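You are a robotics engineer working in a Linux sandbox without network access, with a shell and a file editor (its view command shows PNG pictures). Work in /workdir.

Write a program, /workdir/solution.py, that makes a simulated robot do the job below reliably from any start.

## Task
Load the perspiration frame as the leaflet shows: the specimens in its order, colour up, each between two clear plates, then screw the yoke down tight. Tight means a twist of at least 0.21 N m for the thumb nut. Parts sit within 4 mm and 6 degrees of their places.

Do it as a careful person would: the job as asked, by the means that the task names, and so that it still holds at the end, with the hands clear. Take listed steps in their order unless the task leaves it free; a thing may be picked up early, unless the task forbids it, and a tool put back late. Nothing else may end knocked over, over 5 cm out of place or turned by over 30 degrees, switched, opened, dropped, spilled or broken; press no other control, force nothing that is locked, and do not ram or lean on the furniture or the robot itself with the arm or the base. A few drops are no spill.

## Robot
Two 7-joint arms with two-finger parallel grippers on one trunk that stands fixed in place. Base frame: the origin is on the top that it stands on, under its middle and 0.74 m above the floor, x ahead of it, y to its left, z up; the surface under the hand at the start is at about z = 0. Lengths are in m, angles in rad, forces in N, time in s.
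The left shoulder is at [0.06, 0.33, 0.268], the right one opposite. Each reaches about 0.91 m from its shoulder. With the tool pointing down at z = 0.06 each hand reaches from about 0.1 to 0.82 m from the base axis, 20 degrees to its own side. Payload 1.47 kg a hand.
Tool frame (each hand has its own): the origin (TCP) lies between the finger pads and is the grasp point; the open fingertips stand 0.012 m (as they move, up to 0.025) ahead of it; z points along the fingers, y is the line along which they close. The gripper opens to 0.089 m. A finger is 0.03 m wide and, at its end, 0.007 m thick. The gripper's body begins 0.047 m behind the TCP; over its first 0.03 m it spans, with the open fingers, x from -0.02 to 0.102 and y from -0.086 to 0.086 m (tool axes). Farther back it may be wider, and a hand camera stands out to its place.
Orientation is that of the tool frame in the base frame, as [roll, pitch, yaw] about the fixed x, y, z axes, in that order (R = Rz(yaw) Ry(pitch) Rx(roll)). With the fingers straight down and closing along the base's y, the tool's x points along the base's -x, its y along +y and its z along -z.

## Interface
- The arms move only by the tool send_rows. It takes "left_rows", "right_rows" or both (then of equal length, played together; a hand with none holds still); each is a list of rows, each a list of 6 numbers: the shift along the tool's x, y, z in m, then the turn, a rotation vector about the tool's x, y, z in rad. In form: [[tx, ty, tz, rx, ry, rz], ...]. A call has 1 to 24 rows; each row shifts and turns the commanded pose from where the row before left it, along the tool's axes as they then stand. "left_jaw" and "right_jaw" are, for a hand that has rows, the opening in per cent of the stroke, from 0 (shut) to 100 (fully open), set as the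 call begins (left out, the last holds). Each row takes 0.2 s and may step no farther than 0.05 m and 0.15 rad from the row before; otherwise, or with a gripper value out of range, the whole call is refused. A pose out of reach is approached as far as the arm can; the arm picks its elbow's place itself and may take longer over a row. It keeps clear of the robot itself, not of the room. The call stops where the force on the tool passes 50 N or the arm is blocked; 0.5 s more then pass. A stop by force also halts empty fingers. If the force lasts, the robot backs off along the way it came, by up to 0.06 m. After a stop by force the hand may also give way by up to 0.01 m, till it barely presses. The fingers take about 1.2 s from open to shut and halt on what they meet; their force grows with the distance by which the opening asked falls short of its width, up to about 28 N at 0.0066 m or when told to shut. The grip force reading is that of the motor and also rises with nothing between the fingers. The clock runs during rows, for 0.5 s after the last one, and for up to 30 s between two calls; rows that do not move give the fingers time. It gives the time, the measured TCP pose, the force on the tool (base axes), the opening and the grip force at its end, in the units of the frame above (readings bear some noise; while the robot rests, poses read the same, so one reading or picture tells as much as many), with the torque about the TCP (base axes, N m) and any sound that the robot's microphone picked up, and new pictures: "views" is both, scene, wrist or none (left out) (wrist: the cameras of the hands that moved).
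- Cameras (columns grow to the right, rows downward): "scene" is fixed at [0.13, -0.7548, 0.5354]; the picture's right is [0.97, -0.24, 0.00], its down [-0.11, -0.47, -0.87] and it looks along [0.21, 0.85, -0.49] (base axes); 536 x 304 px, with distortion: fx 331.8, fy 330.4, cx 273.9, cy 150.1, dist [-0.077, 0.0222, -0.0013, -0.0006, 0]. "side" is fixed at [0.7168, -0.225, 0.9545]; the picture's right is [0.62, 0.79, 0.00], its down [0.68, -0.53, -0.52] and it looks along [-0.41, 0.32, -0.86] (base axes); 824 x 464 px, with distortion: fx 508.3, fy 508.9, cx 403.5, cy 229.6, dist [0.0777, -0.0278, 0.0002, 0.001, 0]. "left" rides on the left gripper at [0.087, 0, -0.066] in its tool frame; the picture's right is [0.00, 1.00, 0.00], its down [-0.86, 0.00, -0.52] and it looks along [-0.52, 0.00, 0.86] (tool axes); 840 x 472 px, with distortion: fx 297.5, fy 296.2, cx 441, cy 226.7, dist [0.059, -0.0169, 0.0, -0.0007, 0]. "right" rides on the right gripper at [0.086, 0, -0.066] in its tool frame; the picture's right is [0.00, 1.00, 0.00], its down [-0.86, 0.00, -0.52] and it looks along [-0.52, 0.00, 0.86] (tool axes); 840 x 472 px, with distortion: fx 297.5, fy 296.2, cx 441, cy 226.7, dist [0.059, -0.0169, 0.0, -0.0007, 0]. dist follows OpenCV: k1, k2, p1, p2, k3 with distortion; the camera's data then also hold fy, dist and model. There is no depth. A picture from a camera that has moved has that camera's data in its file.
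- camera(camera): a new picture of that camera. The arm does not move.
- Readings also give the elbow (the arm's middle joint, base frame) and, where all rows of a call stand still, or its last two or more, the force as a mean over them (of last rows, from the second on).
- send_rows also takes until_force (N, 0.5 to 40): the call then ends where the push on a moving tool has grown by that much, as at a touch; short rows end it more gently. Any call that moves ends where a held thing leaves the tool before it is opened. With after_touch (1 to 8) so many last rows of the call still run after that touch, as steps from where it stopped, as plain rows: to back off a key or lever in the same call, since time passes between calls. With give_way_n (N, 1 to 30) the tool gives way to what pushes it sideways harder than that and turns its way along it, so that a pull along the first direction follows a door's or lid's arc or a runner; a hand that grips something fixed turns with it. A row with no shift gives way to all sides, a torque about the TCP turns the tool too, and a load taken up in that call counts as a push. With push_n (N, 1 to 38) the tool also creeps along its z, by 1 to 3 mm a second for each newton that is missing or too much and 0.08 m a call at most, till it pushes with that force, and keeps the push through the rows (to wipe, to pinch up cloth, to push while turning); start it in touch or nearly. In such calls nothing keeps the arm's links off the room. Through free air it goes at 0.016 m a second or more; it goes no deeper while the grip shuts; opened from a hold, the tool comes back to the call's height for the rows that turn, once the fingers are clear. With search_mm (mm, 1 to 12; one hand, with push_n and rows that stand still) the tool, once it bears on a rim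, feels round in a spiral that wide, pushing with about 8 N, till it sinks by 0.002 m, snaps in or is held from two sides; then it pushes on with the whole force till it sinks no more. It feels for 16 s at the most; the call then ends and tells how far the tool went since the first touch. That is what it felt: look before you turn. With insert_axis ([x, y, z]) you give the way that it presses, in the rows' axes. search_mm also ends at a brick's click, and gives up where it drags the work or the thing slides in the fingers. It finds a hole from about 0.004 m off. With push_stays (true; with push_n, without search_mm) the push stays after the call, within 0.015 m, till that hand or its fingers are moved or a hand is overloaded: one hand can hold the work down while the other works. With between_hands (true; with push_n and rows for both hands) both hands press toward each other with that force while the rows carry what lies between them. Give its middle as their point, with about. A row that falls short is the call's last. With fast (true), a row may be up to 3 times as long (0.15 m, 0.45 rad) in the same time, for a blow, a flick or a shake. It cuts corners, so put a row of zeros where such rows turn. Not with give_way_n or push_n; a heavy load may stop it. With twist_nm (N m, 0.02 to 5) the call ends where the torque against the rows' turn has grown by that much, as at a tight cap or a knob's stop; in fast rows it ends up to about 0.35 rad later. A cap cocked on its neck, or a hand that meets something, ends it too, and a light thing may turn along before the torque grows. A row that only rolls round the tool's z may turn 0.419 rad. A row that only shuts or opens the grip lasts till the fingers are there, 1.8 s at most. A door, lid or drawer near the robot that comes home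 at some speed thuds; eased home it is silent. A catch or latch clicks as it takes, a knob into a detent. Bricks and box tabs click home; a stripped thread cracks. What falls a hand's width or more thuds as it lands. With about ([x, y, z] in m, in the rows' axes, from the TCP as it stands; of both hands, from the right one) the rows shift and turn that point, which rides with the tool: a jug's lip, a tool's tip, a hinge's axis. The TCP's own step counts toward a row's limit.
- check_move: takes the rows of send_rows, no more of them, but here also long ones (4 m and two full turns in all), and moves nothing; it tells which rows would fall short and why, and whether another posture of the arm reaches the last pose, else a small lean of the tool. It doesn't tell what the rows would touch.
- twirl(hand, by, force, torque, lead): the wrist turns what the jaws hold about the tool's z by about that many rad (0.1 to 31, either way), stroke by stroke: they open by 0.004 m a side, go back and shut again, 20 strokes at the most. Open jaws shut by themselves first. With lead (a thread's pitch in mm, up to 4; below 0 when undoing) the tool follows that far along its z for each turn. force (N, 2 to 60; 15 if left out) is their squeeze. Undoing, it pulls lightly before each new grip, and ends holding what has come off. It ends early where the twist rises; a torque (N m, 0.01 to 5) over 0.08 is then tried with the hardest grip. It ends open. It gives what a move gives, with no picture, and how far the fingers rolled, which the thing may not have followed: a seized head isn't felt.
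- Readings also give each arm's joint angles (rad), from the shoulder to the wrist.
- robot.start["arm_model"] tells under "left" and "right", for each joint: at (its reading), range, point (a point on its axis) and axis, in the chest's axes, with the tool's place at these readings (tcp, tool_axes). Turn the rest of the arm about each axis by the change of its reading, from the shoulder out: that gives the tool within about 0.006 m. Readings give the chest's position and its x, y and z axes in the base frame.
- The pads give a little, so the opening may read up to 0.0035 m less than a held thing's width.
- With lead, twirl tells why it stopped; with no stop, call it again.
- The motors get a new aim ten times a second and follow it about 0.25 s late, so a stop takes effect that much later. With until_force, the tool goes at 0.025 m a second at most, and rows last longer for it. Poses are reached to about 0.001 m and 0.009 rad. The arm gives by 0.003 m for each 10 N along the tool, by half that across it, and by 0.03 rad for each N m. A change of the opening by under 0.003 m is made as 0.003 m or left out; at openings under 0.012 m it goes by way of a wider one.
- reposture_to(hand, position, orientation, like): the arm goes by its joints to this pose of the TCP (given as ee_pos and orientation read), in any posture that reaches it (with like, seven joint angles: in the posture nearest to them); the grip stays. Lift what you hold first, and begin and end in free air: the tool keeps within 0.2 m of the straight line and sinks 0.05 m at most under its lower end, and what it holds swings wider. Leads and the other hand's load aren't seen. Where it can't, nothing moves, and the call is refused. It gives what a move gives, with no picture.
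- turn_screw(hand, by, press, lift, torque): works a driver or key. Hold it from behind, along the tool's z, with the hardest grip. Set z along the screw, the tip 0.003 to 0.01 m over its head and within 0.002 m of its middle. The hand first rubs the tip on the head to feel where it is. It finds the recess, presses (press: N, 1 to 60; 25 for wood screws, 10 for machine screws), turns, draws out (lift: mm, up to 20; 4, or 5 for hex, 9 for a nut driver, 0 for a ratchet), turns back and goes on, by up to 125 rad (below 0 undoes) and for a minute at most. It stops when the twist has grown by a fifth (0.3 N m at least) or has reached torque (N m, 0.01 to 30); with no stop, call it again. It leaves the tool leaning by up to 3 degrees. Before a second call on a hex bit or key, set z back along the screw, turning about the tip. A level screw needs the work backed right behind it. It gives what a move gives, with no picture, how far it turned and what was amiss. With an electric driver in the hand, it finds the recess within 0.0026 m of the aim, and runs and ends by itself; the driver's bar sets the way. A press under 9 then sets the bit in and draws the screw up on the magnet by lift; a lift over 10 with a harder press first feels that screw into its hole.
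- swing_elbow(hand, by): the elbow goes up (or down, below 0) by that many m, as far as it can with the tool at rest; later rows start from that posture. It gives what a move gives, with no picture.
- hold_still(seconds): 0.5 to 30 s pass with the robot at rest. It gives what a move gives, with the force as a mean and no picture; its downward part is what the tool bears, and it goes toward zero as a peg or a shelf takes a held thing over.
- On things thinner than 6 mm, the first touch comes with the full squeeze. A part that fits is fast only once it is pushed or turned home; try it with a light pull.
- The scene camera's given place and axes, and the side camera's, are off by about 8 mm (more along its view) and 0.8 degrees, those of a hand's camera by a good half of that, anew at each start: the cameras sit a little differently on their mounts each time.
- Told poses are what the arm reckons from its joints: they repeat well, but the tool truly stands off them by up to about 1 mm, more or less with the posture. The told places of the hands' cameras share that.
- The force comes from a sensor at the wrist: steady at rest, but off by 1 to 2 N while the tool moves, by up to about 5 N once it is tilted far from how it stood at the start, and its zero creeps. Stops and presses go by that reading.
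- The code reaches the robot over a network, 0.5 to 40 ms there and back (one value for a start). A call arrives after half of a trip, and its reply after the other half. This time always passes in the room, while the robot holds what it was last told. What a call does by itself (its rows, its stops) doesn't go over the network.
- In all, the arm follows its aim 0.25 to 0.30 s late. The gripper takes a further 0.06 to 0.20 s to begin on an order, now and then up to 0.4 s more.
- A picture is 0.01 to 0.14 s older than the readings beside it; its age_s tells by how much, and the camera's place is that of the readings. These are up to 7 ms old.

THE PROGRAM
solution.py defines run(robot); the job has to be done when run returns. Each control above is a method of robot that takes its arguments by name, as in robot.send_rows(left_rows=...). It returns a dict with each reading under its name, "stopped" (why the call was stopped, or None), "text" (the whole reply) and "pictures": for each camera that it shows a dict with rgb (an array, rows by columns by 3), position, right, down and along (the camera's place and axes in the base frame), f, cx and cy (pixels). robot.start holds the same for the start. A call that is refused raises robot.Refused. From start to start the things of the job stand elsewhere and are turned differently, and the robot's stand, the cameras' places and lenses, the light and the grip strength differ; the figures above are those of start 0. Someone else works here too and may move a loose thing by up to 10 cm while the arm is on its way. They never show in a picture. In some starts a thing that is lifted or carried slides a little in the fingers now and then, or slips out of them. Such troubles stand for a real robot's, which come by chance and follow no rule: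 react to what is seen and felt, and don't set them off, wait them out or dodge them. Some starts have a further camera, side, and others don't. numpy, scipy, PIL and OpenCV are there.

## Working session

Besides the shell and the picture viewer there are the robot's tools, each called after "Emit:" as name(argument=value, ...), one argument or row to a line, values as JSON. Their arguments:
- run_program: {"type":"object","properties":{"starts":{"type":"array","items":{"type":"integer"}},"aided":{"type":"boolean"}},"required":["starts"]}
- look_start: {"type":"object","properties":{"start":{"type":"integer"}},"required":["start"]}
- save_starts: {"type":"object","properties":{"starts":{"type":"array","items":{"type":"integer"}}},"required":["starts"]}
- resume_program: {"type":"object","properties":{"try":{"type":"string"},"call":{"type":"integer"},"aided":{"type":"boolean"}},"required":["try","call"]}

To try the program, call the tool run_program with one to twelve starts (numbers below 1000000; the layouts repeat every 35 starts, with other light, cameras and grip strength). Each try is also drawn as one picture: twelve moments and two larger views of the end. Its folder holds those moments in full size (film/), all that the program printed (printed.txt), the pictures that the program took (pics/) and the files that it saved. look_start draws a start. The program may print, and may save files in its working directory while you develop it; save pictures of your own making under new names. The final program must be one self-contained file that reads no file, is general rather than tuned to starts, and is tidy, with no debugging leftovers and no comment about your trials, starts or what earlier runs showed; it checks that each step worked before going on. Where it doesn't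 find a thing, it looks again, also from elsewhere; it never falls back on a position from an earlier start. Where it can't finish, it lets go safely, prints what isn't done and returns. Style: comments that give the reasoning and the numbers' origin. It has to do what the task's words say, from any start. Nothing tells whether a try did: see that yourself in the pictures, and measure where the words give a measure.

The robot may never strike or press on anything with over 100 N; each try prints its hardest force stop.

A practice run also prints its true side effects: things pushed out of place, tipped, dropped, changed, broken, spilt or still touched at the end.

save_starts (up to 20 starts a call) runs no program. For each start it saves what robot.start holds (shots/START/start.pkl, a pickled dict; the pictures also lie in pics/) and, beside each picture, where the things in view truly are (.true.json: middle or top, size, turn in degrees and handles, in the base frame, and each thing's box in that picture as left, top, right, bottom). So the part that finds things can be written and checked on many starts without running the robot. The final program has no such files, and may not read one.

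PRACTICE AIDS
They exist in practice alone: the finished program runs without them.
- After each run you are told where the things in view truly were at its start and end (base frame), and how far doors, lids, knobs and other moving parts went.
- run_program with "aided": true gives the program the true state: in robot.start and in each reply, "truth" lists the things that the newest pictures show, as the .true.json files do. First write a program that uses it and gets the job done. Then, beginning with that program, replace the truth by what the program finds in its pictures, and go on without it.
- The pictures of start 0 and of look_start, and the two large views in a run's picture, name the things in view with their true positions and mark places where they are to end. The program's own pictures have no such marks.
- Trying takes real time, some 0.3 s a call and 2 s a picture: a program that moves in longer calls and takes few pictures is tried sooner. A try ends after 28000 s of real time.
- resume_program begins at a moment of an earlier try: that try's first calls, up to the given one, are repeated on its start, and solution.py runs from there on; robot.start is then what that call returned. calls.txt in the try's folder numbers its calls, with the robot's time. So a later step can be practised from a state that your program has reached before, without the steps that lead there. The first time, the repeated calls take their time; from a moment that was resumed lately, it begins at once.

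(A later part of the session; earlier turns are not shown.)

```bash
cd /workdir; ls; ls dev tools; wc -l dev/p*.py; cat dev/p1_core.py
```

```text
__pycache__
dev
pics
runs
shots
solution.py
start0
tools
view
dev:
_resume.py
build.sh
ex1.py
ex2.py
ex3.py
ex4.py
ex5.py
ex6.py
ex7.py
geo.py
geo1.py
geo2.py
geo3.py
hook.py
lib0.py
main_dev.py
offline.py
p1_core.py
p2a_view.py
p2b_find.py
p2c_fit.py
p2d_fallen.py
p3_job.py
r1.py
r2.py
r3.py
r4.py
r5.py
r6.py
r7.py
resume.py
t_bare.py
t_bundle.py
t_cal.py
t_eval.py
t_far.py
t_find.py
t_fit.py
t_fit2.py
t_force.py
t_frame.py
t_ik.py
t_ik2.py
t_insp.py
t_leaf.py
t_loc0.py
t_map.py
t_nut.py
t_plan.py
t_prof.py
t_prof2.py
t_show.py
t_v.py

tools:
allt.pkl
lint.py
mont.py
overview.py
sub.py
sumr.py
   606 dev/p1_core.py
    71 dev/p2a_view.py
   257 dev/p2b_find.py
   158 dev/p2c_fit.py
   113 dev/p2d_fallen.py
   856 dev/p3_job.py
  2061 total
"""Load a perspiration frame as its leaflet shows and screw the yoke down.

The hand cameras find the parts and read the leaflet. Each part is pinched across its width,
measured again in the fingers just above the frame, and lowered until it is felt to seat.
Lengths are in m, angles in rad, forces in N; poses are 4 x 4 matrices in the base frame.
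"""
import copy
import itertools
from dataclasses import dataclass

import cv2
import numpy as np
from scipy.optimize import least_squares
from scipy.spatial.transform import Rotation

# ----------------------------------------------------------------------------------------------
# The kit's dimensions. A part's origin is the middle of its underside, its x runs along it.
# ----------------------------------------------------------------------------------------------
RACK_TOP = 0.012                       # rails on which plates and specimens wait
STUD_X, STUD_TOP = 0.0625, 0.090       # the two studs; a plate has 1 mm of play at each
PIN_X, PIN_Y, PIN_TOP = 0.040, 0.0325, 0.060     # the four guide pins, with as much play
LEAFLET_WIDTH, LEAFLET_HEIGHT = 0.42, 0.265
LEAFLET_LEAN = np.radians(30)          # backward from its foot edge
WALL = 0.23                            # behind that edge: its 0.19 m stand and the top's rim


@dataclass(frozen=True)
class Kind:
    name: str
    length: float
    width: float
    thickness: float        # up to the face whose outline is seen
    rest: float             # the height of its underside where it waits
    hue: float = None       # in degrees, against the grey top; None for bare metal
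    chamfer: float = 0.0007


FRAME = Kind("frame", 0.170, 0.090, 0.014, 0.0)
PLATE = Kind("clear plate", 0.115, 0.058, 0.005, RACK_TOP, 190, 0.0004)
SPECIMENS = [Kind(f"{colour} specimen", 0.100, 0.040, 0.0024, RACK_TOP, angle, 0.0)
             for colour, angle in (("red", 1), ("yellow", 51), ("green", 130), ("blue", 226))]
PRESSURE_PLATE = Kind("pressure plate", 0.115, 0.058, 0.006, RACK_TOP, None, 0.0004)
YOKE = Kind("yoke", 0.158, 0.026, 0.008, 0.0, 207, 0.0004)
NUT = Kind("thumb nut", 0.030, 0.030, 0.016, 0.0, 48)
KIT = {FRAME: 1, PLATE: 5, **dict.fromkeys(SPECIMENS, 1), PRESSURE_PLATE: 1, YOKE: 1, NUT: 2}
BOSS_X, BOSS_TOP = 0.033, 0.022        # the pressure plate's two black spring bosses
NUT_BORE, YOKE_BORE = 0.0085, 0.010
PITCH, LEAD_IN = 0.00125, 0.004        # M8; a nut sinks that far before its thread bears
NUT_HUB = 0.005                        # the height of the boss under a nut's knurled head

# The robot's figures, from its data sheet.
STROKE = 0.0889
ROW_STEP, ROW_TURN, MAX_ROWS = 0.045, 0.135, 24     # a tenth under the limits of a row
STILL = [0.0] * 6
TRAVEL_Z = 0.14                        # fingertips and load then pass 25 mm over the studs


class Trouble(Exception):
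    """A step that could not be done."""


class NoWay(Trouble):
    """An arm can't get to a pose."""


class Missing(Trouble):
    """Something that the job needs is nowhere to be seen."""


class Dropped(Trouble):
    """The fingers have lost their part."""


# ----------------------------------------------------------------------------------------------
# Poses
# ----------------------------------------------------------------------------------------------
def rotation(vector):
    return cv2.Rodrigues(np.asarray(vector, float))[0]


def rotation_vector(matrix):
    return Rotation.from_matrix(matrix).as_rotvec()


def make_pose(position=(0, 0, 0), matrix=None):
    pose = np.eye(4)
    pose[:3, 3] = position
    if matrix is not None:
        pose[:3, :3] = matrix
    return pose


def flat_pose(x, y, z, yaw):
    return make_pose((x, y, z), rotation((0, 0, yaw)))


def nudge(change):
    """The pose of a small shift (first three numbers) and turn (last three)."""
    return make_pose(change[:3], rotation(change[3:6]))


def inverse(pose):
    return make_pose(-pose[:3, :3].T @ pose[:3, 3], pose[:3, :3].T)


def apply(pose, points):
    return np.asarray(points) @ pose[:3, :3].T + pose[:3, 3]


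def shifted(pose, x=0.0, y=0.0, z=0.0):
    return make_pose(pose[:3, 3] + (x, y, z), pose[:3, :3])


def at_height(pose, z):
    return shifted(pose, z=z - pose[2, 3])


def heading(pose):
    """The yaw of a part, or of a hand (the way its camera faces), read from the y axis."""
    return np.arctan2(-pose[0, 1], pose[1, 1])


def direction(angle):
    return np.array([np.cos(angle), np.sin(angle)])


def corners(length, width, low, high):
    return np.array(list(itertools.product((length / 2, -length / 2), (width / 2, -width / 2),
                                           (low, high))))


def wrap(angle):
    return (angle + np.pi) % (2 * np.pi) - np.pi


FINGERS_DOWN = make_pose(matrix=np.diag([-1.0, 1.0, -1.0]))


def hand_pose(x, y, z, yaw, lean=0.0):
    """Fingers down, the camera facing along yaw; a lean swings the fingertips that way."""
    return flat_pose(x, y, z, yaw) @ nudge((0, 0, 0, 0, -lean, 0)) @ FINGERS_DOWN


def between(start, end, step, turn):
    """Poses at even steps along the straight way from start (left out) to end."""
    shift = end[:3, 3] - start[:3, 3]
    swing = rotation_vector(start[:3, :3].T @ end[:3, :3])
    count = max(1, int(np.ceil(max(np.linalg.norm(shift) / step, np.linalg.norm(swing) / turn))))
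    return [make_pose(start[:3, 3] + shift * k, start[:3, :3] @ rotation(swing * k))
            for k in np.arange(1, count + 1) / count]


def subdivide(start, poses, step, turn):
    return [p for a, b in zip([start] + poses, poses) for p in between(a, b, step, turn)]


def as_rows(start, poses):
    steps = [inverse(a) @ b for a, b in zip([start] + poses, poses)]
    return [s[:3, 3].tolist() + rotation_vector(s[:3, :3]).tolist() for s in steps]


def fingertip(gap):
    """How far the fingertips stand ahead of the TCP. They ride on 55 mm links, which gives
    the data sheet's 12 mm when open and its 25 mm at the most."""
    across = 0.0355 - (STROKE - gap) / 2
    return np.sqrt(0.055 ** 2 - across ** 2) - 0.030


def hand_balls(tool, gap, load=None):
    """Balls (x, y, z, radius) that cover the hand with its camera, and the ends of a load."""
    balls = [(0, 0, -0.11, 0.05), (0, 0, -0.07, 0.035), (0.087, 0, -0.074, 0.024),
             (0.062, 0, -0.105, 0.022), (-0.052, 0, -0.09, 0.025)]
    for side in (1, -1):
        balls += [(0, side * (gap / 2 + 0.006), 0.004, 0.017),
                  (0, side * (gap / 2 + 0.014), -0.03, 0.022),
                  (0, side * (gap / 2 + 0.016), -0.06, 0.026)]
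        if load:
            balls.append((side * (load.length - load.width) / 2, 0, 0.02, load.width / 2))
    balls = np.array(balls)
    return np.c_[apply(tool, balls[:, :3]), balls[:, 3]]


# ----------------------------------------------------------------------------------------------
# One arm: its readings, its kinematics and its plain moves
# ----------------------------------------------------------------------------------------------
class Arm:
    def __init__(self, robot, readings, side):
        self.robot, self.readings, self.side = robot, readings, side
        self.outward = 1 if side == "left" else -1
        model = robot.start["arm_model"][side]
        chest = make_pose(robot.start["chest position"], np.array(robot.start["chest axes"]).T)
        self.points = apply(chest, model["point"])
        self.axes = np.array(model["axis"]) @ chest[:3, :3].T
        self.axes /= np.linalg.norm(self.axes, axis=1, keepdims=True)
        self.zero = np.array(model["at"])
        self.tool = chest @ make_pose(model["tcp"], np.array(model["tool_axes"]).T)
        self.low, self.high = np.array(model["range"]).T
        self.shoulder = self.points[0]
        picture = robot.start["pictures"][side]
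        axes = np.array([picture[name] for name in ("right", "down", "along")]).T
        camera = make_pose(picture["position"], Rotation.from_matrix(axes).as_matrix())
        self.mount = inverse(self.pose) @ camera     # as told; calibrating corrects it
        self.calibrated = False
        self.cast = np.zeros(3)                      # the camera's tint on the grey top
        self.shade = None                            # and how bright that is to it
        self.load = None                             # the kind of part in the fingers,
        self.grip = None                             # its pose in the tool's axes,
        self.span = None                             # and how wide it is between them
        self.target = self.pose                      # where the next rows will start from

    @property
    def pose(self):
        turn = Rotation.from_euler("xyz", self.readings[self.side + "_orientation"])
        return make_pose(self.readings[self.side + "_ee_pos"], turn.as_matrix())

    @property
    def joints(self):
        return np.array(self.readings[self.side + "_joint angles"])

    @property
    def gap(self):
        return self.readings[self.side + "_finger_gap"]

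    @property
    def force(self):
        return np.array(self.readings[self.side + "_ft_force"])

    @property
    def torque(self):
        return np.array(self.readings[self.side + "_torque"])

    def polar(self, point):
        """Distance and bearing of a point from the shoulder's upright axis."""
        x, y = point[:2] - self.shoulder[:2]
        return np.hypot(x, y), np.arctan2(y, x)

    def around(self, radius, bearing):
        return self.shoulder[:2] + radius * direction(bearing)

    def with_eye_at(self, eye, yaw, lean):
        """The pose of the hand that has its camera at a place."""
        tool = hand_pose(0, 0, 0, yaw, lean)
        return shifted(tool, *(eye - (tool @ self.mount)[:3, 3]))

    def forward(self, joints):
        """The joints' points and axes, and the tool's pose, at these joint angles."""
        turn, shift = np.eye(3), np.zeros(3)
        points, axes = np.empty((7, 3)), np.empty((7, 3))
        for i, angle in enumerate(joints - self.zero):
            points[i], axes[i] = turn @ self.points[i] + shift, turn @ self.axes[i]
            turn = turn @ rotation(self.axes[i] * angle)
            shift = points[i] - turn @ self.points[i]
        return points, axes, make_pose(shift, turn) @ self.tool

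    def solve(self, pose, joints, rounds=12, locked=None):
        """Joint angles near the given ones that reach the pose (damped least squares), or None.
        A joint may be locked; if none is, one that comes to the end of its range stays there."""
        joints, free = np.array(joints, float), np.arange(7) != locked
        for _ in range(rounds):
            points, axes, tool = self.forward(joints)
            miss = np.r_[pose[:3, 3] - tool[:3, 3],
                         0.3 * rotation_vector(pose[:3, :3] @ tool[:3, :3].T)]
            if np.linalg.norm(miss) < 0.001:
                return joints
            jacobian = np.vstack([np.cross(axes, tool[:3, 3] - points).T, 0.3 * axes.T]) * free
            step = jacobian.T @ np.linalg.solve(jacobian @ jacobian.T + 1e-4 * np.eye(6), miss)
            joints += step / max(1.0, np.abs(step).max() / 0.4)
            if locked is None:
                free &= (self.low < joints) & (joints < self.high)
                joints = joints.clip(self.low, self.high)
        return None

    def follow(self, joints, poses):
        """The postures that the arm takes along a string of poses, or None."""
        postures = []
        for pose in subdivide(self.forward(joints)[2], poses, 0.04, 0.3):
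            joints = self.solve(pose, joints)
            if joints is None:
                return None
            postures.append(joints)
        return postures

    def slack(self, joints):
        """How far the joint nearest to an end of its range is from it."""
        return min((joints - self.low).min(), (self.high - joints).min())

    def postures(self, pose):
        """Postures that reach a pose, told apart by the forearm's roll: the wrist plain, with
        the elbow upright or swung to either side, or the wrist turned over, which lets the
        hand come close to its own column."""
        radius, bearing = self.polar(pose[:3, 3])
        stretch = np.interp(radius, (0.2, 0.7), (0.0, 1.0))
        found = []
        for roll in (0.0, 0.4, -0.4, 0.9, -0.9, 2.6, -2.6, 2.3, -2.3):
            over = abs(roll) > 2
            for swing in (1.3, -1.3) if over else (roll,):
                lean = 0.4 * np.sign(swing * roll) if over else 1.8 * stretch - 0.6
                seed = np.array([-self.outward * bearing - swing * (1 if over else 0.5), lean,
                                 swing, 2.8 - 2.2 * stretch, roll, -0.7 if over else 0.9, 0.0])
                points, axes, tool = self.forward(seed)
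                seed[6] = wrap(heading(pose) - heading(tool)) * np.sign(axes[6, 2])
                joints = self.solve(pose, seed, rounds=30, locked=4)
                if joints is None:
                    continue
                joints[[0, 2, 6]] = wrap(joints[[0, 2, 6]])
                if self.slack(joints) > 0.05 and all(np.abs(joints - f).max() > 0.1 for f in found):
                    found.append(joints)
        return found

    def through(self, poses):
        """Strings of postures along the poses, spreading from the one nearest to the column,
        where the choice is narrowest."""
        first = int(np.argmin([self.polar(p[:3, 3])[0] + 0.1 * p[2, 3] for p in poses]))
        for joints in self.postures(poses[first]):
            back, on = self.follow(joints, poses[first::-1]), self.follow(joints, poses[first:])
            if back and on:
                yield back[::-1] + on

    def balls(self, joints, gap):
        """Balls that cover the links, and those that cover the hand."""
        points, axes, tool = self.forward(joints)
        elbow, wrist, flange = points[3], points[4], points[6]
        forearm = wrist - 0.26 * axes[4] * np.sign(axes[4] @ (wrist - elbow))
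        chain = [((self.shoulder + points[2]) / 2, 0.07), (points[2], 0.07), (elbow, 0.085),
                 (forearm, 0.06), ((2 * forearm + wrist) / 3, 0.055),
                 ((forearm + 2 * wrist) / 3, 0.055), (wrist, 0.07),
                 (flange - 0.08 * tool[:3, 2], 0.05), (flange, 0.045)]
        return np.array([np.r_[p, r] for p, r in chain]), hand_balls(tool, gap, self.load)

    def call(self, control, **arguments):
        """Give an order, keep its readings and return why it stopped, if it did."""
        reply = getattr(self.robot, control)(**arguments)
        self.readings.update(reply)
        if reply["stopped"] or control != "send_rows" or "push_n" in arguments:
            self.target = self.pose
        if self.load and "left the tool" in (reply["stopped"] or ""):
            raise Dropped(f"the {self.load.name} has slipped out of the fingers")
        return reply["stopped"]

    def send(self, rows, gap=None, **options):
        if gap is not None:
            options[self.side + "_jaw"] = float(np.clip(100 * gap / STROKE, 0, 100))
        for first in range(0, len(rows), MAX_ROWS):
            options[self.side + "_rows"] = rows[first:first + MAX_ROWS]
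            stopped = self.call("send_rows", **options)
            if stopped:
                return stopped
        return None

    def move(self, poses, step=ROW_STEP, **options):
        """Go straight from pose to pose. The arm follows 0.3 s late and pictures are up to
        0.14 s old, so two still rows end the move."""
        start = self.target
        rows = as_rows(start, subdivide(start, poses, step, ROW_TURN))
        guess = self.follow(self.joints, poses); q0 = self.joints  #DBG
        stopped = self.send(rows + [STILL] * 2, **options)
        if guess and not stopped and np.linalg.norm(self.forward(guess[-1])[0][3] - self.forward(self.joints)[0][3]) > 0.04: log('  IK', self.side, len(rows), q0, guess[-1], self.joints)  #DBG
        if not stopped:
            # Rows go on from the commanded pose, round which the joints stick by half a
            # millimetre. Over short moves the readings are averaged to know that pose.
            miss = inverse(poses[-1]) @ self.pose
            miss = np.r_[miss[:3, 3], rotation_vector(miss[:3, :3])]
            way = np.linalg.norm(self.pose[:3, 3] - start[:3, 3]) + 10 * np.linalg.norm(miss[:3])
            self.target = poses[-1] @ nudge(min(1, 0.15 + way / 0.04) * miss)
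        return stopped

    def feel_down(self, goal, step, up=(0, 0, 1)):
        """Go down to a pose, or until something is touched; returns whether it was. The force
        reads up to 2 N off in motion, so a touch counts when a second try gets no farther."""
        height = lambda: (self.pose - goal)[:3, 3] @ up
        for _ in range(5):
            before = height()
            line = [shifted(goal, *np.multiply(up, max(before - 0.0005, 0))), goal]
            if not self.move(line, step=step, until_force=3.5):
                return False
            if height() > before - 0.0006:
                break
        return True

    def set_gap(self, gap):
        return self.send([STILL], gap=gap)

    def holds(self):
        """The pads give a little, so the opening may read 3.5 mm under a part's width."""
        return self.gap > self.span - 0.0045

    def twirl(self, angle, torque):
        """Screw on what is between the fingers. Returns whether the twist rose to torque."""
        stopped = self.call("twirl", hand=self.side, by=float(angle), lead=1000 * PITCH,
                            torque=torque)
        return "torque asked" in (stopped or "")

    def swing_to(self, joints):
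        """Go to a posture by the joints."""
        pose = self.forward(joints)[2]
        angles = Rotation.from_matrix(pose[:3, :3]).as_euler("xyz")
        stopped = self.call("reposture_to", hand=self.side, position=pose[:3, 3].tolist(),
                            orientation=angles.tolist(), like=joints.tolist())
        if stopped:
            raise Trouble(stopped)

    def accepts(self, poses):
        """Whether the robot's own check finds the whole way in reach and clear of itself."""
        rows = as_rows(self.pose, poses)
        reply = self.robot.check_move(**{self.side + "_rows": rows})
        return "fall short" not in reply["text"]


# ----------------------------------------------------------------------------------------------
# Finding ways that keep clear of the room
# ----------------------------------------------------------------------------------------------
def rod_clearance(balls, start, end, radius):
    start, along = np.asarray(start, float), np.subtract(end, start)
    share = np.clip((balls[:, :3] - start) @ along / (along @ along), 0, 1)
    distance = np.linalg.norm(balls[:, :3] - start - share[:, None] * along, axis=1)
    return (distance - balls[:, 3] - radius).min()


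class Pilot:
    """Plans the arms' ways. The robot keeps clear of itself, but knows nothing of the room."""

    def __init__(self, robot):
        self.robot = robot
        readings = dict(robot.start)
        self.arms = [Arm(robot, readings, side) for side in ("left", "right")]
        self.leaflet = None     # origin in the middle of its foot edge, x pointing behind it
        self.wall = None        # its distance from that edge

    def set_room(self, leaflet):
        """The wall can't be nearer to a shoulder than the 0.13 m that its arm takes up."""
        self.leaflet = leaflet
        shoulders = apply(inverse(leaflet), [arm.shoulder for arm in self.arms])
        self.wall = max(WALL, shoulders[:, 0].max() + 0.13)

    def other(self, arm):
        return self.arms[arm is self.arms[0]]

    def room_clearance(self, links, hand):
        """The least distance of the arm from the top, the leaflet and the wall behind that."""
        least = (links[:, 2] - links[:, 3]).min()
        if self.leaflet is not None:
            balls = np.vstack([links, hand])
            x, y, z = apply(inverse(self.leaflet), balls[:, :3]).T
            before = z * np.sin(LEAFLET_LEAN) - x * np.cos(LEAFLET_LEAN)
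            outside = np.maximum.reduce([before, z - LEAFLET_HEIGHT, -x])
            beside = np.abs(y) - LEAFLET_WIDTH / 2
            wedge = np.hypot(np.maximum(outside, 0), np.maximum(beside, 0))
            least = min(least, (wedge - balls[:, 3]).min(), (self.wall - x - balls[:, 3]).min())
        return least

    def own_clearance(self, arm, links, hand, other):
        """A rough measure of the room that the robot's own check will find: from the arm's
        column, the mast between the arms, and the other arm with its column."""
        column = rod_clearance(hand, np.r_[arm.shoulder[:2], 0], arm.shoulder, 0.066)
        folded = np.linalg.norm(links[6, :3] - arm.shoulder) - 0.138
        balls = np.vstack([links, hand])
        mast = rod_clearance(balls, (0, 0, 0), (-0.1, 0, 0.9), 0.05)
        shoulder = self.other(arm).shoulder
        apart = np.linalg.norm(balls[:, None, :3] - other[:, :3], axis=2) - other[:, 3]
        return min(column, folded, mast, (apart.min(1) - balls[:, 3]).min() - 0.01,
                   rod_clearance(balls, np.r_[shoulder[:2], 0], shoulder, 0.07))

    def judge(self, arm, postures, gap, alone=False):
        """What it costs to go through these postures; infinite if they won't do."""
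        if postures is None:
            return np.inf
        slack = min(arm.slack(q) for q in postures)
        room = own = np.inf
        other = np.vstack(self.other(arm).balls(self.other(arm).joints, STROKE))
        other = other[:1] if alone else other
        for joints in postures:
            links, hand = arm.balls(joints, gap)
            room = min(room, self.room_clearance(links, hand))
            own = min(own, self.own_clearance(arm, links, hand, other))
        if room < 0.002 or own < -0.02:
            return np.inf
        travel = np.abs(np.diff(postures, axis=0)).sum()
        return (0.1 * travel + 4 * max(0, 0.4 - slack) + 3 * (slack < 0.02) + 60 * max(0, 0.025 - room)
                + 100 * max(0, 0.01 - own))

    def routes(self, arm, goal):
        """Ways to a goal: low or over the leaflet, straight or round the shoulder, and with
        the wrist turning either way."""
        start = arm.pose
        turn = wrap(heading(goal) - heading(start))
        (r0, a0), (r1, a1) = arm.polar(start[:3, 3]), arm.polar(goal[:3, 3])
        upright = [rotation((0, 0, -heading(p))) @ p[:3, :3] for p in (start, goal)]
        tilt = rotation_vector(upright[0].T @ upright[1])
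        for floor in (TRAVEL_Z, 0.22, 0.34):
            z0, z1 = max(floor, start[2, 3]), max(floor, goal[2, 3])
            for swing, bent in itertools.product((turn, turn - np.copysign(2 * np.pi, turn)),
                                                 (False, True)):
                route = [at_height(start, z0)]
                for k in np.arange(1, 7) / 6:
                    place = start[:2, 3] + k * (goal[:2, 3] - start[:2, 3])
                    if bent:
                        radius = max(r0 + k * (r1 - r0), 0.24 if k < 1 else 0)
                        place = arm.around(radius, a0 + k * (a1 - a0))
                    matrix = (rotation((0, 0, heading(start) + k * swing)) @ upright[0]
                              @ rotation(k * tilt))
                    route.append(make_pose(np.r_[place, z0 + k * (z1 - z0)], matrix))
                yield floor, route + [goal]

    def by_rows(self, arm, options, gap):
        """Reach the first pose of the best option without a change of posture."""
        ranked = []
        for index, poses in enumerate(options):
            lowest = np.inf
            for floor, route in self.routes(arm, poses[0]):
                if floor > lowest:
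                    break
                cost = self.judge(arm, arm.follow(arm.joints, route + poses[1:]), gap)
                if cost < np.inf:
                    ranked.append((cost + 0.05 * index, index, route))
                if cost < 1.5:
                    lowest = floor
        for _, index, route in sorted(ranked, key=lambda entry: entry[0])[:6]:
            if arm.accepts(route + options[index][1:]):
                return index, route
        return None, None

    def stages(self, arm, pose):
        """Free places near the arm's column, where it can change its posture."""
        bearing = arm.polar(pose[:3, 3])[1]
        for aside in (0.0, 0.5, -0.5, 1.0, -1.0):
            place = arm.around(0.27, bearing + aside)
            yield hand_pose(*place, 0.23, heading(pose) + aside)

    def new_postures(self, arm, options, gap):
        """Postures at a stage from which an option can be done, the best first."""
        ranked = []
        for index, poses in enumerate(options):
            lift = at_height(poses[0], max(poses[0][2, 3], TRAVEL_Z))
            for postures in arm.through(poses):
                work = self.judge(arm, postures, gap) + 0.05 * index
                for number, stage in enumerate(self.stages(arm, poses[0]) if work < np.inf else []):
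                    back = arm.follow(postures[0], [lift, stage])
                    cost = self.judge(arm, back, gap)
                    if cost < np.inf:
                        cost += work + 0.3 * number + 0.15 * np.abs(back[-1] - arm.joints)[:6].sum()
                        ranked.append((cost, stage, back[-1]))
                        break
        distinct_ones = []
        for _, stage, joints in sorted(ranked, key=lambda entry: entry[0]):
            if all(np.abs(joints - other).max() > 0.5 for _, other in distinct_ones):
                distinct_ones.append((stage, joints))
        return distinct_ones

    def in_reach(self, arm, options, gap):
        """Whether some posture does one of the options, wherever the other arm is now."""
        return any(self.judge(arm, postures, gap, alone=True) < np.inf
                   for poses in options for postures in arm.through(poses))

    def change_posture(self, arm, stage, joints, gap):
        """Swing by the joints to a posture at a stage, from a stage, if that is clear."""
        near = [[s] for s in self.stages(arm, make_pose(stage[:3, 3], arm.pose[:3, :3]))]
        _, route = self.by_rows(arm, near[:3], gap)
        if route is None:
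            route = [at_height(arm.pose, max(arm.pose[2, 3], 0.23))]
        self.run(arm, route)
        swing = np.linspace(arm.joints, joints, 12)
        if min(self.room_clearance(*arm.balls(q, gap)) for q in swing) < 0.01:
            return False
        try:
            arm.swing_to(joints)
        except self.robot.Refused:
            return False
        return True

    @staticmethod
    def run(arm, route, **options):
        stopped = arm.move(route, **options)
        if stopped:
            raise Trouble(stopped)

    def go(self, arm, options, gap=None):
        """Bring the hand to the first pose of one of the options (each a list of poses), such
        that the rest can follow in straight lines. Returns which option it took."""
        width = arm.gap if gap is None else gap
        index, route = self.by_rows(arm, options, width)
        if route is None:
            for stage, joints in self.new_postures(arm, options, width)[:5]:
                log('  reposture', arm.side, joints)  #DBG
                if self.change_posture(arm, stage, joints, width):
                    index, route = self.by_rows(arm, options, width)
                    if route is not None:
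                        break
        if route is None:
            raise NoWay(f"the {arm.side} hand finds no way there")
        self.run(arm, route, gap=gap)
        return index

    def park(self, arm):
        """Take an arm off to its own side or, where a wall is there, up along the wall."""
        radius, bearing = arm.polar(arm.pose[:3, 3])
        facing = heading(arm.pose) - bearing
        for far, aside, z in ((0.38, 1.1, 0.24), (0.36, 0.9, 0.24), (0.42, 0.0, 0.46)):
            place = arm.around(far, arm.outward * aside)
            if np.linalg.norm(arm.pose[:3, 3] - np.r_[place, z]) < 0.02:
                return
            options = [[hand_pose(*place, z, facing + arm.outward * aside + turn)]
                       for turn in (0, 0.8, -0.8, 1.6, -1.6)]
            _, route = self.by_rows(arm, options, arm.gap)
            if route is not None:
                self.run(arm, route)
                return
```

```bash
cd /workdir; sed -n 1,430p dev/p3_job.py
```

```text
# ----------------------------------------------------------------------------------------------
# The job
# ----------------------------------------------------------------------------------------------
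NEAR, FAR = 0.22, 0.70       # the ring round a shoulder that an upright hand reaches with ease
SURE = 0.55                  # this share of an outline on edges is a fit; chance gives a third
SPARE_GAP = 0.014            # leaves a finger 7 mm to the part and more to its neighbours
SQUEEZE = 0.008              # over the 6.6 mm that give the full grip
SNUG, TIGHT = 0.05, 0.32     # N m: a nut that just bears, and half as much again as is asked
STROKE_TURNS = [flat_pose(0, 0, 0, -turn) for turn in (1.3, 2.6)]     # one stroke of the wrist


def nut_turns(x):
    """Headings for the hand at a stud, first those that put the camera over the frame."""
    return [turn + np.pi * (x < 0) for turn in (0, 0.5, -0.5, 1.0, -1.0, 1.5, -1.5)]


def pinch(part, turn, along=0.0, roll=0.0, pitch=0.0):
    """The tool's pose for a pinch across a part, by default square to it and at its middle.
    The fingertips come just under a thin part on its rails, and stay clear of the top and of
    what a part will be set on."""
    kind = part.kind
    tips = {PLATE: -0.0005, PRESSURE_PLATE: 0.0, YOKE: 0.001, NUT: 0.005}.get(kind, -0.001)
    tips -= abs(np.sin(roll)) * kind.width / 2 + abs(np.sin(pitch)) * 0.01
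    tips = max(tips, 0.0005 - part.place[2])
    return (part.pose @ nudge((along, 0, 0, roll, pitch, 0))
            @ flat_pose(0, 0, tips + fingertip(kind.width), turn) @ FINGERS_DOWN)


def drawn_back(tool, distance):
    return tool @ make_pose((0, 0, -distance))


def way_down(tool):
    """The poses by which the hand comes to a pinch: from above, and at last along its axis."""
    return [at_height(drawn_back(tool, 0.03), max(TRAVEL_Z, tool[2, 3] + 0.07)),
            drawn_back(tool, 0.03), tool]


class Job:
    def __init__(self, robot):
        self.robot, self.pilot = robot, Pilot(robot)
        self.wanted = dict(KIT)     # how many of each kind are still lying about
        self.parts = []             # those of them whose place is known
        self.bare = None            # tells how far the top is bare round a place
        self.frame = None           # the frame's pose
        self.confirmed = False      # whether that was just checked from above
        self.plan = []              # the kinds that go into it, from the bottom up
        self.laid = []              # those that are in it
        self.nuts = {}              # for each stud with a nut on it, the angle screwed so far
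        self.tight = False

    def level(self, count):
        """The height of the stack's first so many parts."""
        return FRAME.thickness + sum(BOSS_TOP if kind is PRESSURE_PLATE else kind.thickness
                                     for kind in self.laid[:count])

    @property
    def stack(self):
        return self.level(len(self.laid))

    @property
    def deck(self):
        """The height of the topmost plate's face."""
        plates = [n for n, kind in enumerate(self.laid) if kind in (PLATE, PRESSURE_PLATE)]
        return self.level(plates[-1]) + self.laid[plates[-1]].thickness if plates else self.level(0)

    def load_boxes(self, frame):
        """The corners of what is in the frame."""
        boxes = [corners(PLATE.length + 0.002, PLATE.width + 0.002, FRAME.thickness, self.deck)]
        if YOKE in self.laid:
            boxes.append(corners(YOKE.length, YOKE.width + 0.002, self.stack - YOKE.thickness,
                                 self.stack))
        boxes += [corners(NUT.length, NUT.width, self.stack, STUD_TOP + NUT.thickness) + (x, 0, 0)
                  for x in self.nuts]
        return [apply(frame, box) for box in boxes]

    def ground(self, points, parts=()):
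        """The height of what is known to lie under some points."""
        heights = np.zeros(points.shape[:-1])
        for part, top in [(Part(FRAME, self.frame), FRAME.thickness),
                          (Part(PLATE, self.frame), self.deck),
                          *((part, part.place[2] + part.kind.thickness) for part in parts)]:
            heights = np.maximum(heights, top * part.covers(points, -0.001))
        return heights

    # ---- looking

    def look(self, arm):
        return View(arm, self.robot.camera(camera=arm.side)["pictures"][arm.side])

    def look_around(self, x, y):
        """Four pictures all round from each hand. Until the wall is known the elbows stay
        upright, and only the last joint turns."""
        arms = sorted(self.pilot.arms, key=lambda arm: arm.outward * arm.pose[1, 3])
        views = []
        for arm in arms:
            self.pilot.run(arm, [at_height(arm.pose, 0.38)], gap=STROKE)
            joints = arm.postures(hand_pose(x, arm.outward * y, 0.38, np.pi))[0]
            for angle in np.copysign(1, arm.joints[6]) * np.array([2.4, 0.8, -0.8, -2.4]):
                joints[6] = angle
                arm.swing_to(joints)
                views.append(self.look(arm))
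        return views

    def views_of(self, arm, point, height=0.27):
        """Views of a place from three sides, each from 0.09 m off or as near to that as the
        arm gets with ease. The hand leans so that the place shows clear of the fingers."""
        for side in heading(arm.pose) + np.array([0, 2.1, -2.1]):
            options = []
            for z, change in itertools.product((height, 0.38), (0, 0.5, -0.5)):
                radius, bearing = arm.polar(point[:2] - 0.09 * direction(side + change))
                eye = np.r_[arm.around(np.clip(radius, 0.22, 0.6), bearing), z]
                x, y = (point - eye)[:2]
                lean = np.arctan2(np.hypot(x, y), z) - 0.4
                options.append([arm.with_eye_at(eye, np.arctan2(y, x), min(lean, 0.45))])
            try:
                self.go(arm, options, STROKE)
            except NoWay:
                continue
            view = self.look(arm)
            hide_leaflet(view, self.pilot.leaflet)
            yield view

    def handiest(self, point):
        return min(self.pilot.arms, key=lambda arm: self.strain(arm, point) + 0.5 * (
            not arm.calibrated) + np.linalg.norm(arm.pose[:3, 3] - point))

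    def note(self, view, middle, reach):
        """Bring the list of parts up to date with a view."""
        hide_leaflet(view, self.pilot.leaflet)
        for box in self.load_boxes(self.frame) if self.laid else []:
            view.hide(box)
        seen = find_parts(view, [kind for kind in KIT if self.wanted[kind]], middle, reach)
        for part in seen:       # a look from far aside counts for less
            part.score -= np.hypot(*(part.place - view.camera[:3, 3])[:2])
        for part in self.parts:
            part.score -= 0.01  # and so does an older one
        self.parts = distinct(self.parts + [part for part in seen if self.frame is None
                                            or not Part(FRAME, self.frame).covers(part.place)])

    def known(self, kind):
        parts = [part for part in self.parts if part.kind is kind]
        return [part for part in parts if part.fallen] or parts[:self.wanted[kind]]

    def hunt(self, kind, near=None):
        """Look over the top from one place after another, until a part of a kind is known."""
        places = [np.array([x, y, 0]) for x in (0.3, 0.55, 0.75) for y in (0, 0.3, -0.3, 0.6, -0.6)]
        places = [p for p in places if apply(inverse(self.pilot.leaflet), p)[0] < 0.1]
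        if near is not None:
            places = [near] + sorted(places, key=lambda p: np.linalg.norm(p - near))
        for place in places:
            if self.known(kind):
                break
            log('  NOTE hunt', kind.name, place)  #DBG
            for view in itertools.islice(self.views_of(self.handiest(place), place, 0.35), 1):
                self.note(view, place, 0.4)
        if not self.known(kind):
            raise Missing(f"no {kind.name} is to be seen")

    def survey(self):
        """Find the leaflet, the frame and the parts. Returns the specimens' order."""
        views = []
        for x, y in ((0.40, 0.27), (0.48, 0.20), (0.34, 0.30)):
            views += self.look_around(x, y)
            for arm in self.pilot.arms:
                grey = top_colour([view for view in views if view.arm is arm])
                arm.cast, arm.shade = arm.cast + grey - grey.mean(), grey.mean()
            leaflet = find_leaflet(views)
            if leaflet is not None:
                break
        else:
            raise Missing("the leaflet is not to be seen")
        self.pilot.set_room(leaflet)
        self.bare = bare_room(views)
        for view in views:
            self.note(view, view.camera[:3, 3] - 0.12 * view.tool[:3, 0], 0.48)
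        log('survey', leaflet[:2, 3], [(k.name, len(self.known(k))) for k in KIT if len(self.known(k)) < KIT[k]])  #DBG
        self.hunt(FRAME)
        self.frame, self.wanted[FRAME] = self.known(FRAME)[0].pose, 0
        self.parts = [part for part in self.parts if part.kind is not FRAME]
        return self.read_leaflet()

    def read_leaflet(self):
        """Face the page from the front, leaning so that it lies clear of the fingers."""
        leaflet, views = self.pilot.leaflet, []
        for before, aside, z, lean in ((0.06, -0.05, 0.36, 0.45), (0.0, -0.08, 0.34, 0.3),
                                       (0.06, 0.05, 0.38, 0.6), (0.12, 0.0, 0.36, 0.3)):
            options = [[leaflet @ hand_pose(-before, aside, z, turn, lean)]
                       for turn in (0, 0.3, -0.3)]
            for arm in sorted(self.pilot.arms,
                              key=lambda arm: abs(arm.polar(options[0][0][:3, 3])[0] - 0.5)):
                try:
                    self.go(arm, options)
                except NoWay:
                    continue
                views.append(self.look(arm))
                order = read_order(views, leaflet)
                if order:
                    return order
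                break
        raise Missing("the leaflet's order can't be read")

    def frames_in(self, view):
        """What may be the frame: it can have been moved by 0.1 m since it was last seen."""
        return [part.pose for part in find_parts(view, [FRAME], self.frame[:3, 3], 0.24)
                if np.linalg.norm(part.place - self.frame[:3, 3]) < 0.13]

    def calibrate(self, arm):
        """Find where the camera truly sits on the tool, from views of the frame with the hand
        turned far apart. The camera stands over the frame, so that no side of it shows."""
        for _ in range(3):
            views, poses = [], []
            bearing = arm.polar(self.frame[:3, 3])[1]
            sweep = np.copysign(1, wrap(heading(arm.pose) - bearing))
            for turn, z, lean, back in ((1.3, 0.27, -0.3, 0), (2.5, 0.21, -0.38, 0),
                                        (3.8, 0.23, -0.1, 0.07), (5.0, 0.25, -0.2, 0.03)):
                yaws = bearing + sweep * turn + np.array([0, 0.4, -0.4, 0.8, -0.8])
                eyes = [np.r_[self.frame[:2, 3] - back * direction(yaw), z] for yaw in yaws]
                try:
                    self.go(arm, [[arm.with_eye_at(*way, lean)] for way in zip(eyes, yaws)], STROKE)
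                except NoWay:
                    continue
                view = self.look(arm)
                for guess in self.frames_in(view)[:1] or [self.frame]:
                    for box in self.load_boxes(guess) if self.laid else []:
                        view.hide(box)
                    pose, support = measure(view, FRAME, guess, (.007, .007, .006, 0, 0, .05),
                                            (0, 0, 0, .015, .015, 0))
                    log('  calib', support, six(pose))  #DBG
                    if support > SURE:
                        views.append(view)
                        poses.append(pose)
                        self.frame = flat_pose(*pose[:2, 3], 0, heading(pose)
                                               + np.pi * (pose[:3, 0] @ self.frame[:3, 0] < 0))
            if len(views) >= 3:
                mount, frame, misfit = fit_mount(arm, views, poses)
                log('calibrated', arm.side, misfit, six(inverse(arm.mount) @ mount), six(frame))  #DBG
                if misfit < 1.2:
                    arm.mount, arm.calibrated = mount, True
                    self.set_frame(frame)
                    return
        raise Trouble(f"the {arm.side} camera can't be calibrated")

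    def set_frame(self, pose):
        """The frame looks the same from both ends; its studs keep their names."""
        self.frame = pose @ flat_pose(0, 0, 0, np.pi * (pose[:3, 0] @ self.frame[:3, 0] < 0))

    def check_frame(self, view, guess=None, reach=0.006):
        """Measure the frame anew. Returns whether it is about where it is thought to be. Its
        height is left a little free, for the arm's own error."""
        guess = at_height(self.frame if guess is None else guess, 0)
        view = view.without(self.load_boxes(guess))
        frame, support = measure(view, FRAME, guess, (reach, reach, 0, 0, 0, 7 * reach),
                                 (0, 0, .002, 0, 0, 0))
        log('  frame', round(support, 2), six(inverse(self.frame) @ frame)[[0, 1, 2, 5]], truth=(FRAME, frame))  #DBG
        if support > SURE:
            self.set_frame(frame)
        return support > SURE

    def find_frame(self):
        """Look for the frame from above, with an empty hand."""
        for view in self.views_of(self.handiest(self.frame[:3, 3]), self.frame[:3, 3], 0.3):
            for guess in [self.frame] + self.frames_in(view):
                if self.check_frame(view, guess, 0.015):
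                    self.confirmed = True
                    return
        raise Trouble("the frame is not to be seen")

    def find_fallen(self, kind, place, hints=()):
        """Find a part that may lie anyhow round a place, and put it first on the list."""
        views = list(self.views_of(self.handiest(place), place))
        others = [part.box for part in self.parts if part.kind is kind]
        hints = list(hints)
        if np.linalg.norm((place - self.frame[:3, 3])[:2]) < 0.25:
            any(self.check_frame(view) for view in views)
            seats = [(0, 0, self.stack)]
            if kind is NUT:
                seats = [(x, 0, STUD_TOP - LEAD_IN) for x in (STUD_X, -STUD_X) if x not in self.nuts]
            hints += [self.frame @ make_pose(seat) for seat in seats]
        if kind is PLATE and self.laid:
            others += self.load_boxes(self.frame)
        elif kind is NUT:
            others += self.load_boxes(self.frame)[2:]
        elif kind is PRESSURE_PLATE:
            others.append(Part(FRAME, self.frame).box)
        part = locate(views, kind, place, others, self.ground, hints) if views else None
        log('  RECOVER', kind.name, *([round(part.score, 2), six(inverse(self.frame) @ part.pose)[:3], np.degrees(np.arcsin(part.pose[2, :2])).round()] if part else [None]), truth=part and (kind, part.pose)); dump(self)  #DBG
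        if part is None or part.score < FOUND:
            for view in views:
                self.note(view, place, 0.35)
            return None
        self.parts.insert(0, part)
        return part

    # ---- moving

    def go(self, arm, options, gap=None):
        self.pilot.park(self.pilot.other(arm))
        return self.pilot.go(arm, options, gap)

    def strain(self, arm, point):
        """How awkward a place is for an arm; 0 in its easy ring. Close to the column the elbow
        stands behind the shoulder, and the robot may turn it upright though a wall is there."""
        radius, bearing = arm.polar(point)
        crossing = self.pilot.other(arm).polar(point)[0] < 0.25
        elbow = np.r_[arm.around(0.8 * (radius - 0.43), bearing), 0.5, 0.085]
        cramped = self.pilot.room_clearance(elbow[None], elbow[None]) < -0.01
        return ((radius < NEAR) + 10 * max(0, NEAR - radius) + 100 * max(0, radius - FAR)
                + 1.5 * crossing + 3 * cramped)

    def elbow_room(self, tool, gap):
        """How far the hand keeps from the frame's studs and pins."""
        balls = hand_balls(inverse(self.frame) @ tool, gap)
        posts = [(x, 0, STUD_TOP) for x in (STUD_X, -STUD_X)]
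        posts += itertools.product((PIN_X, -PIN_X), (PIN_Y, -PIN_Y), [PIN_TOP])
        return min(rod_clearance(balls, (x, y, 0), (x, y, z), 0.004) for x, y, z in posts)

    def lift(self, arm, z=TRAVEL_Z):
        """Straight up; slowly where a part may rub on the frame's posts."""
        if np.linalg.norm((arm.pose - self.frame)[:2, 3]) < FRAME.length and arm.load:
            arm.move([at_height(arm.target, max(z, arm.pose[2, 3]))], step=0.005, until_force=12)
        self.pilot.run(arm, [shifted(arm.target, z=0.02 * (arm.pose[2, 3] < z - 0.02)),
                             at_height(arm.target, max(z, arm.pose[2, 3]))])

    def let_go(self, arm, kind):
        arm.load = None
        arm.set_gap(kind.width + SPARE_GAP)
        self.lift(arm)

    # ---- picking up

    def holds_for(self, part, dice):
        """Ways to pinch a part (the arguments of pinch), the best first. One that has fallen is
        pinched wherever both fingers get a bite of it. The hand then needn't follow its tilt
        all the way, since the pads hold at 30 degrees to its sides."""
        kind, gap = part.kind, part.kind.width + SPARE_GAP
        turns = np.arange(8) * np.pi / 4 if kind is NUT else (0, np.pi)
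        if not part.fallen:
            room = [min(0.01, self.elbow_room(pinch(part, turn), gap)) for turn in turns]
            return [(turn,) for turn, left in zip(turns, room) if left > max(room) - 0.003]
        roll, pitch = np.arcsin(part.pose[2, 1]), -np.arcsin(part.pose[2, 0])
        shares = lambda angle: (0, 0.35, 0.7, 1) if abs(angle) > 0.09 and kind is not NUT else (0,)
        others = [other for other in self.parts if other is not part]
        tips = corners(0.03, kind.width + 0.004, 0, 0), corners(0.03, kind.width + 0.014, 0, 0)
        ranked = []
        for hold in itertools.product(turns, (0,) if kind is NUT else (0, .014, -.014, .03, -.03),
                                      [-roll * k for k in shares(roll) if abs(roll * k) < 0.55],
                                      [-pitch * k for k in shares(pitch)]):
            tool = pinch(part, *hold)
            ends = apply(drawn_back(tool, -fingertip(kind.width)), np.vstack(tips))
            sunk = max(0, (self.ground(ends, others) - ends[:, 2]).max())
            balls = hand_balls(shifted(tool, z=sunk), gap)[:5]
            room = min(self.elbow_room(shifted(tool, z=sunk), gap),
                       (balls[:, 2] - balls[:, 3] - self.ground(balls[:, :3])).min())
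            merit = (min(kind.thickness - sunk, 0.003) / 0.003 + min(room, 0.006) / 0.004
                     - 10 * abs(hold[1]) - abs(hold[2]) - 0.3 * abs(hold[3])
                     - 0.5 * (1 + tool[2, 2]) + dice.normal(0, 0.15 * min(part.tries, 2)))
            ranked.append((merit, hold))
        ranked.sort(key=lambda entry: -entry[0])
        log('  holds', [(round(m, 2), np.round(h, 3).tolist()) for m, h in ranked[:3]])  #DBG
        return [hold for merit, hold in ranked[:6] if merit > ranked[0][0] - 0.5]

    def approach(self, kind, x, dice):
        """Bring the handiest arm over the handiest part of a kind, if possible in a posture
        that serves at the frame as well. Returns the arm, the part and the way to pinch it."""
        def effort(choice):
            arm, part = choice
            return (self.strain(arm, part.place) + self.strain(arm, self.frame[:3, 3])
                    + 0.3 * abs(arm.polar(part.place)[0] - 0.45) + 0.3 * (not arm.calibrated)
                    + 0.2 * (arm.polar(arm.pose[:3, 3])[1] * arm.outward > 0.85))

        gap = kind.width + SPARE_GAP
        for arm, part in sorted(itertools.product(self.pilot.arms, self.known(kind)), key=effort):
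            holds = self.holds_for(part, dice)
            picks = [way_down(pinch(part, *hold)) for hold in holds]
            if not self.pilot.in_reach(arm, picks, gap):
                continue
            if not arm.calibrated:
                self.calibrate(arm)
            seat = self.frame @ make_pose((x, 0, self.stack))
            ends = [pinch(Part(kind, seat), turn) for turn in (0, np.pi)]
            whole = [pick + [pick[0], at_height(end, TRAVEL_Z), end]
                     for pick in picks for end in ends]
            for options in (picks,) if part.fallen else (whole, picks):
                try:
                    index = self.go(arm, options, gap)
                    return arm, part, holds[index * len(picks) // len(options)]
                except NoWay:
                    continue
        return None, None, None

    def size_up(self, arm, part, reach):
        """Measure a part that lies under the hand. Returns whether it is still there."""
        view = self.look(arm)
        turn = 0 if part.kind is NUT else 10 * reach
        pose, support = measure(view, part.kind, part.pose, (reach, reach, 0.7 * reach, 0, 0, turn),
                                (0, 0, 0, 0.02, 0.02, 0))
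        log('  size', part.kind.name, round(support, 2), six(inverse(part.pose) @ pose), truth=(part.kind, pose))  #DBG
        if support > SURE and looks_like(view, part.kind, pose):
            level = part.kind.rest if pose[2, 3] > part.kind.rest / 2 else 0.0
            part.pose = flat_pose(*pose[:2, 3], level, heading(pose))
            part.fallen = level != part.kind.rest
            return True
        return False

    def pick(self, arm, part, hold):
        """Pinch a part from just above and lift it. Returns whether the fingers have it. The
        fingertips reach down as they close, so where they may have to graze what a fallen part
        lies on, that is felt for first."""
        kind, tool = part.kind, pinch(part, *hold)
        closing, up = fingertip(kind.width) - fingertip(kind.width + SPARE_GAP), -tool[:3, 2]
        self.pilot.run(arm, [drawn_back(tool, 0.024)])
        touched = arm.feel_down(tool, 0.004, up)
        if part.fallen:
            # Amid the stack there is nothing to touch, and the next plate is only 2.4 mm lower.
            amid = Part(PLATE, self.frame).covers(part.place) and kind not in SPECIMENS
            touched = touched or arm.feel_down(drawn_back(tool, -closing - 0.002 * (not amid)),
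                                               0.001, up)
            arm.move([drawn_back(arm.target, closing - 0.0005 * touched)])
        short = (arm.pose - tool)[:3, 3] @ up
        log('  low', touched, six(inverse(tool) @ arm.pose))  #DBG
        if short < (0.012 if part.fallen else 0.003):
            grip = inverse(arm.pose) @ part.pose
            roll = abs(grip[1, 2])
            arm.span = kind.width * np.sqrt(1 - roll ** 2)
            arm.set_gap(arm.span - SQUEEZE)
            if arm.holds() and arm.gap < kind.width + 0.002:
                arm.load, arm.grip = kind, grip
```

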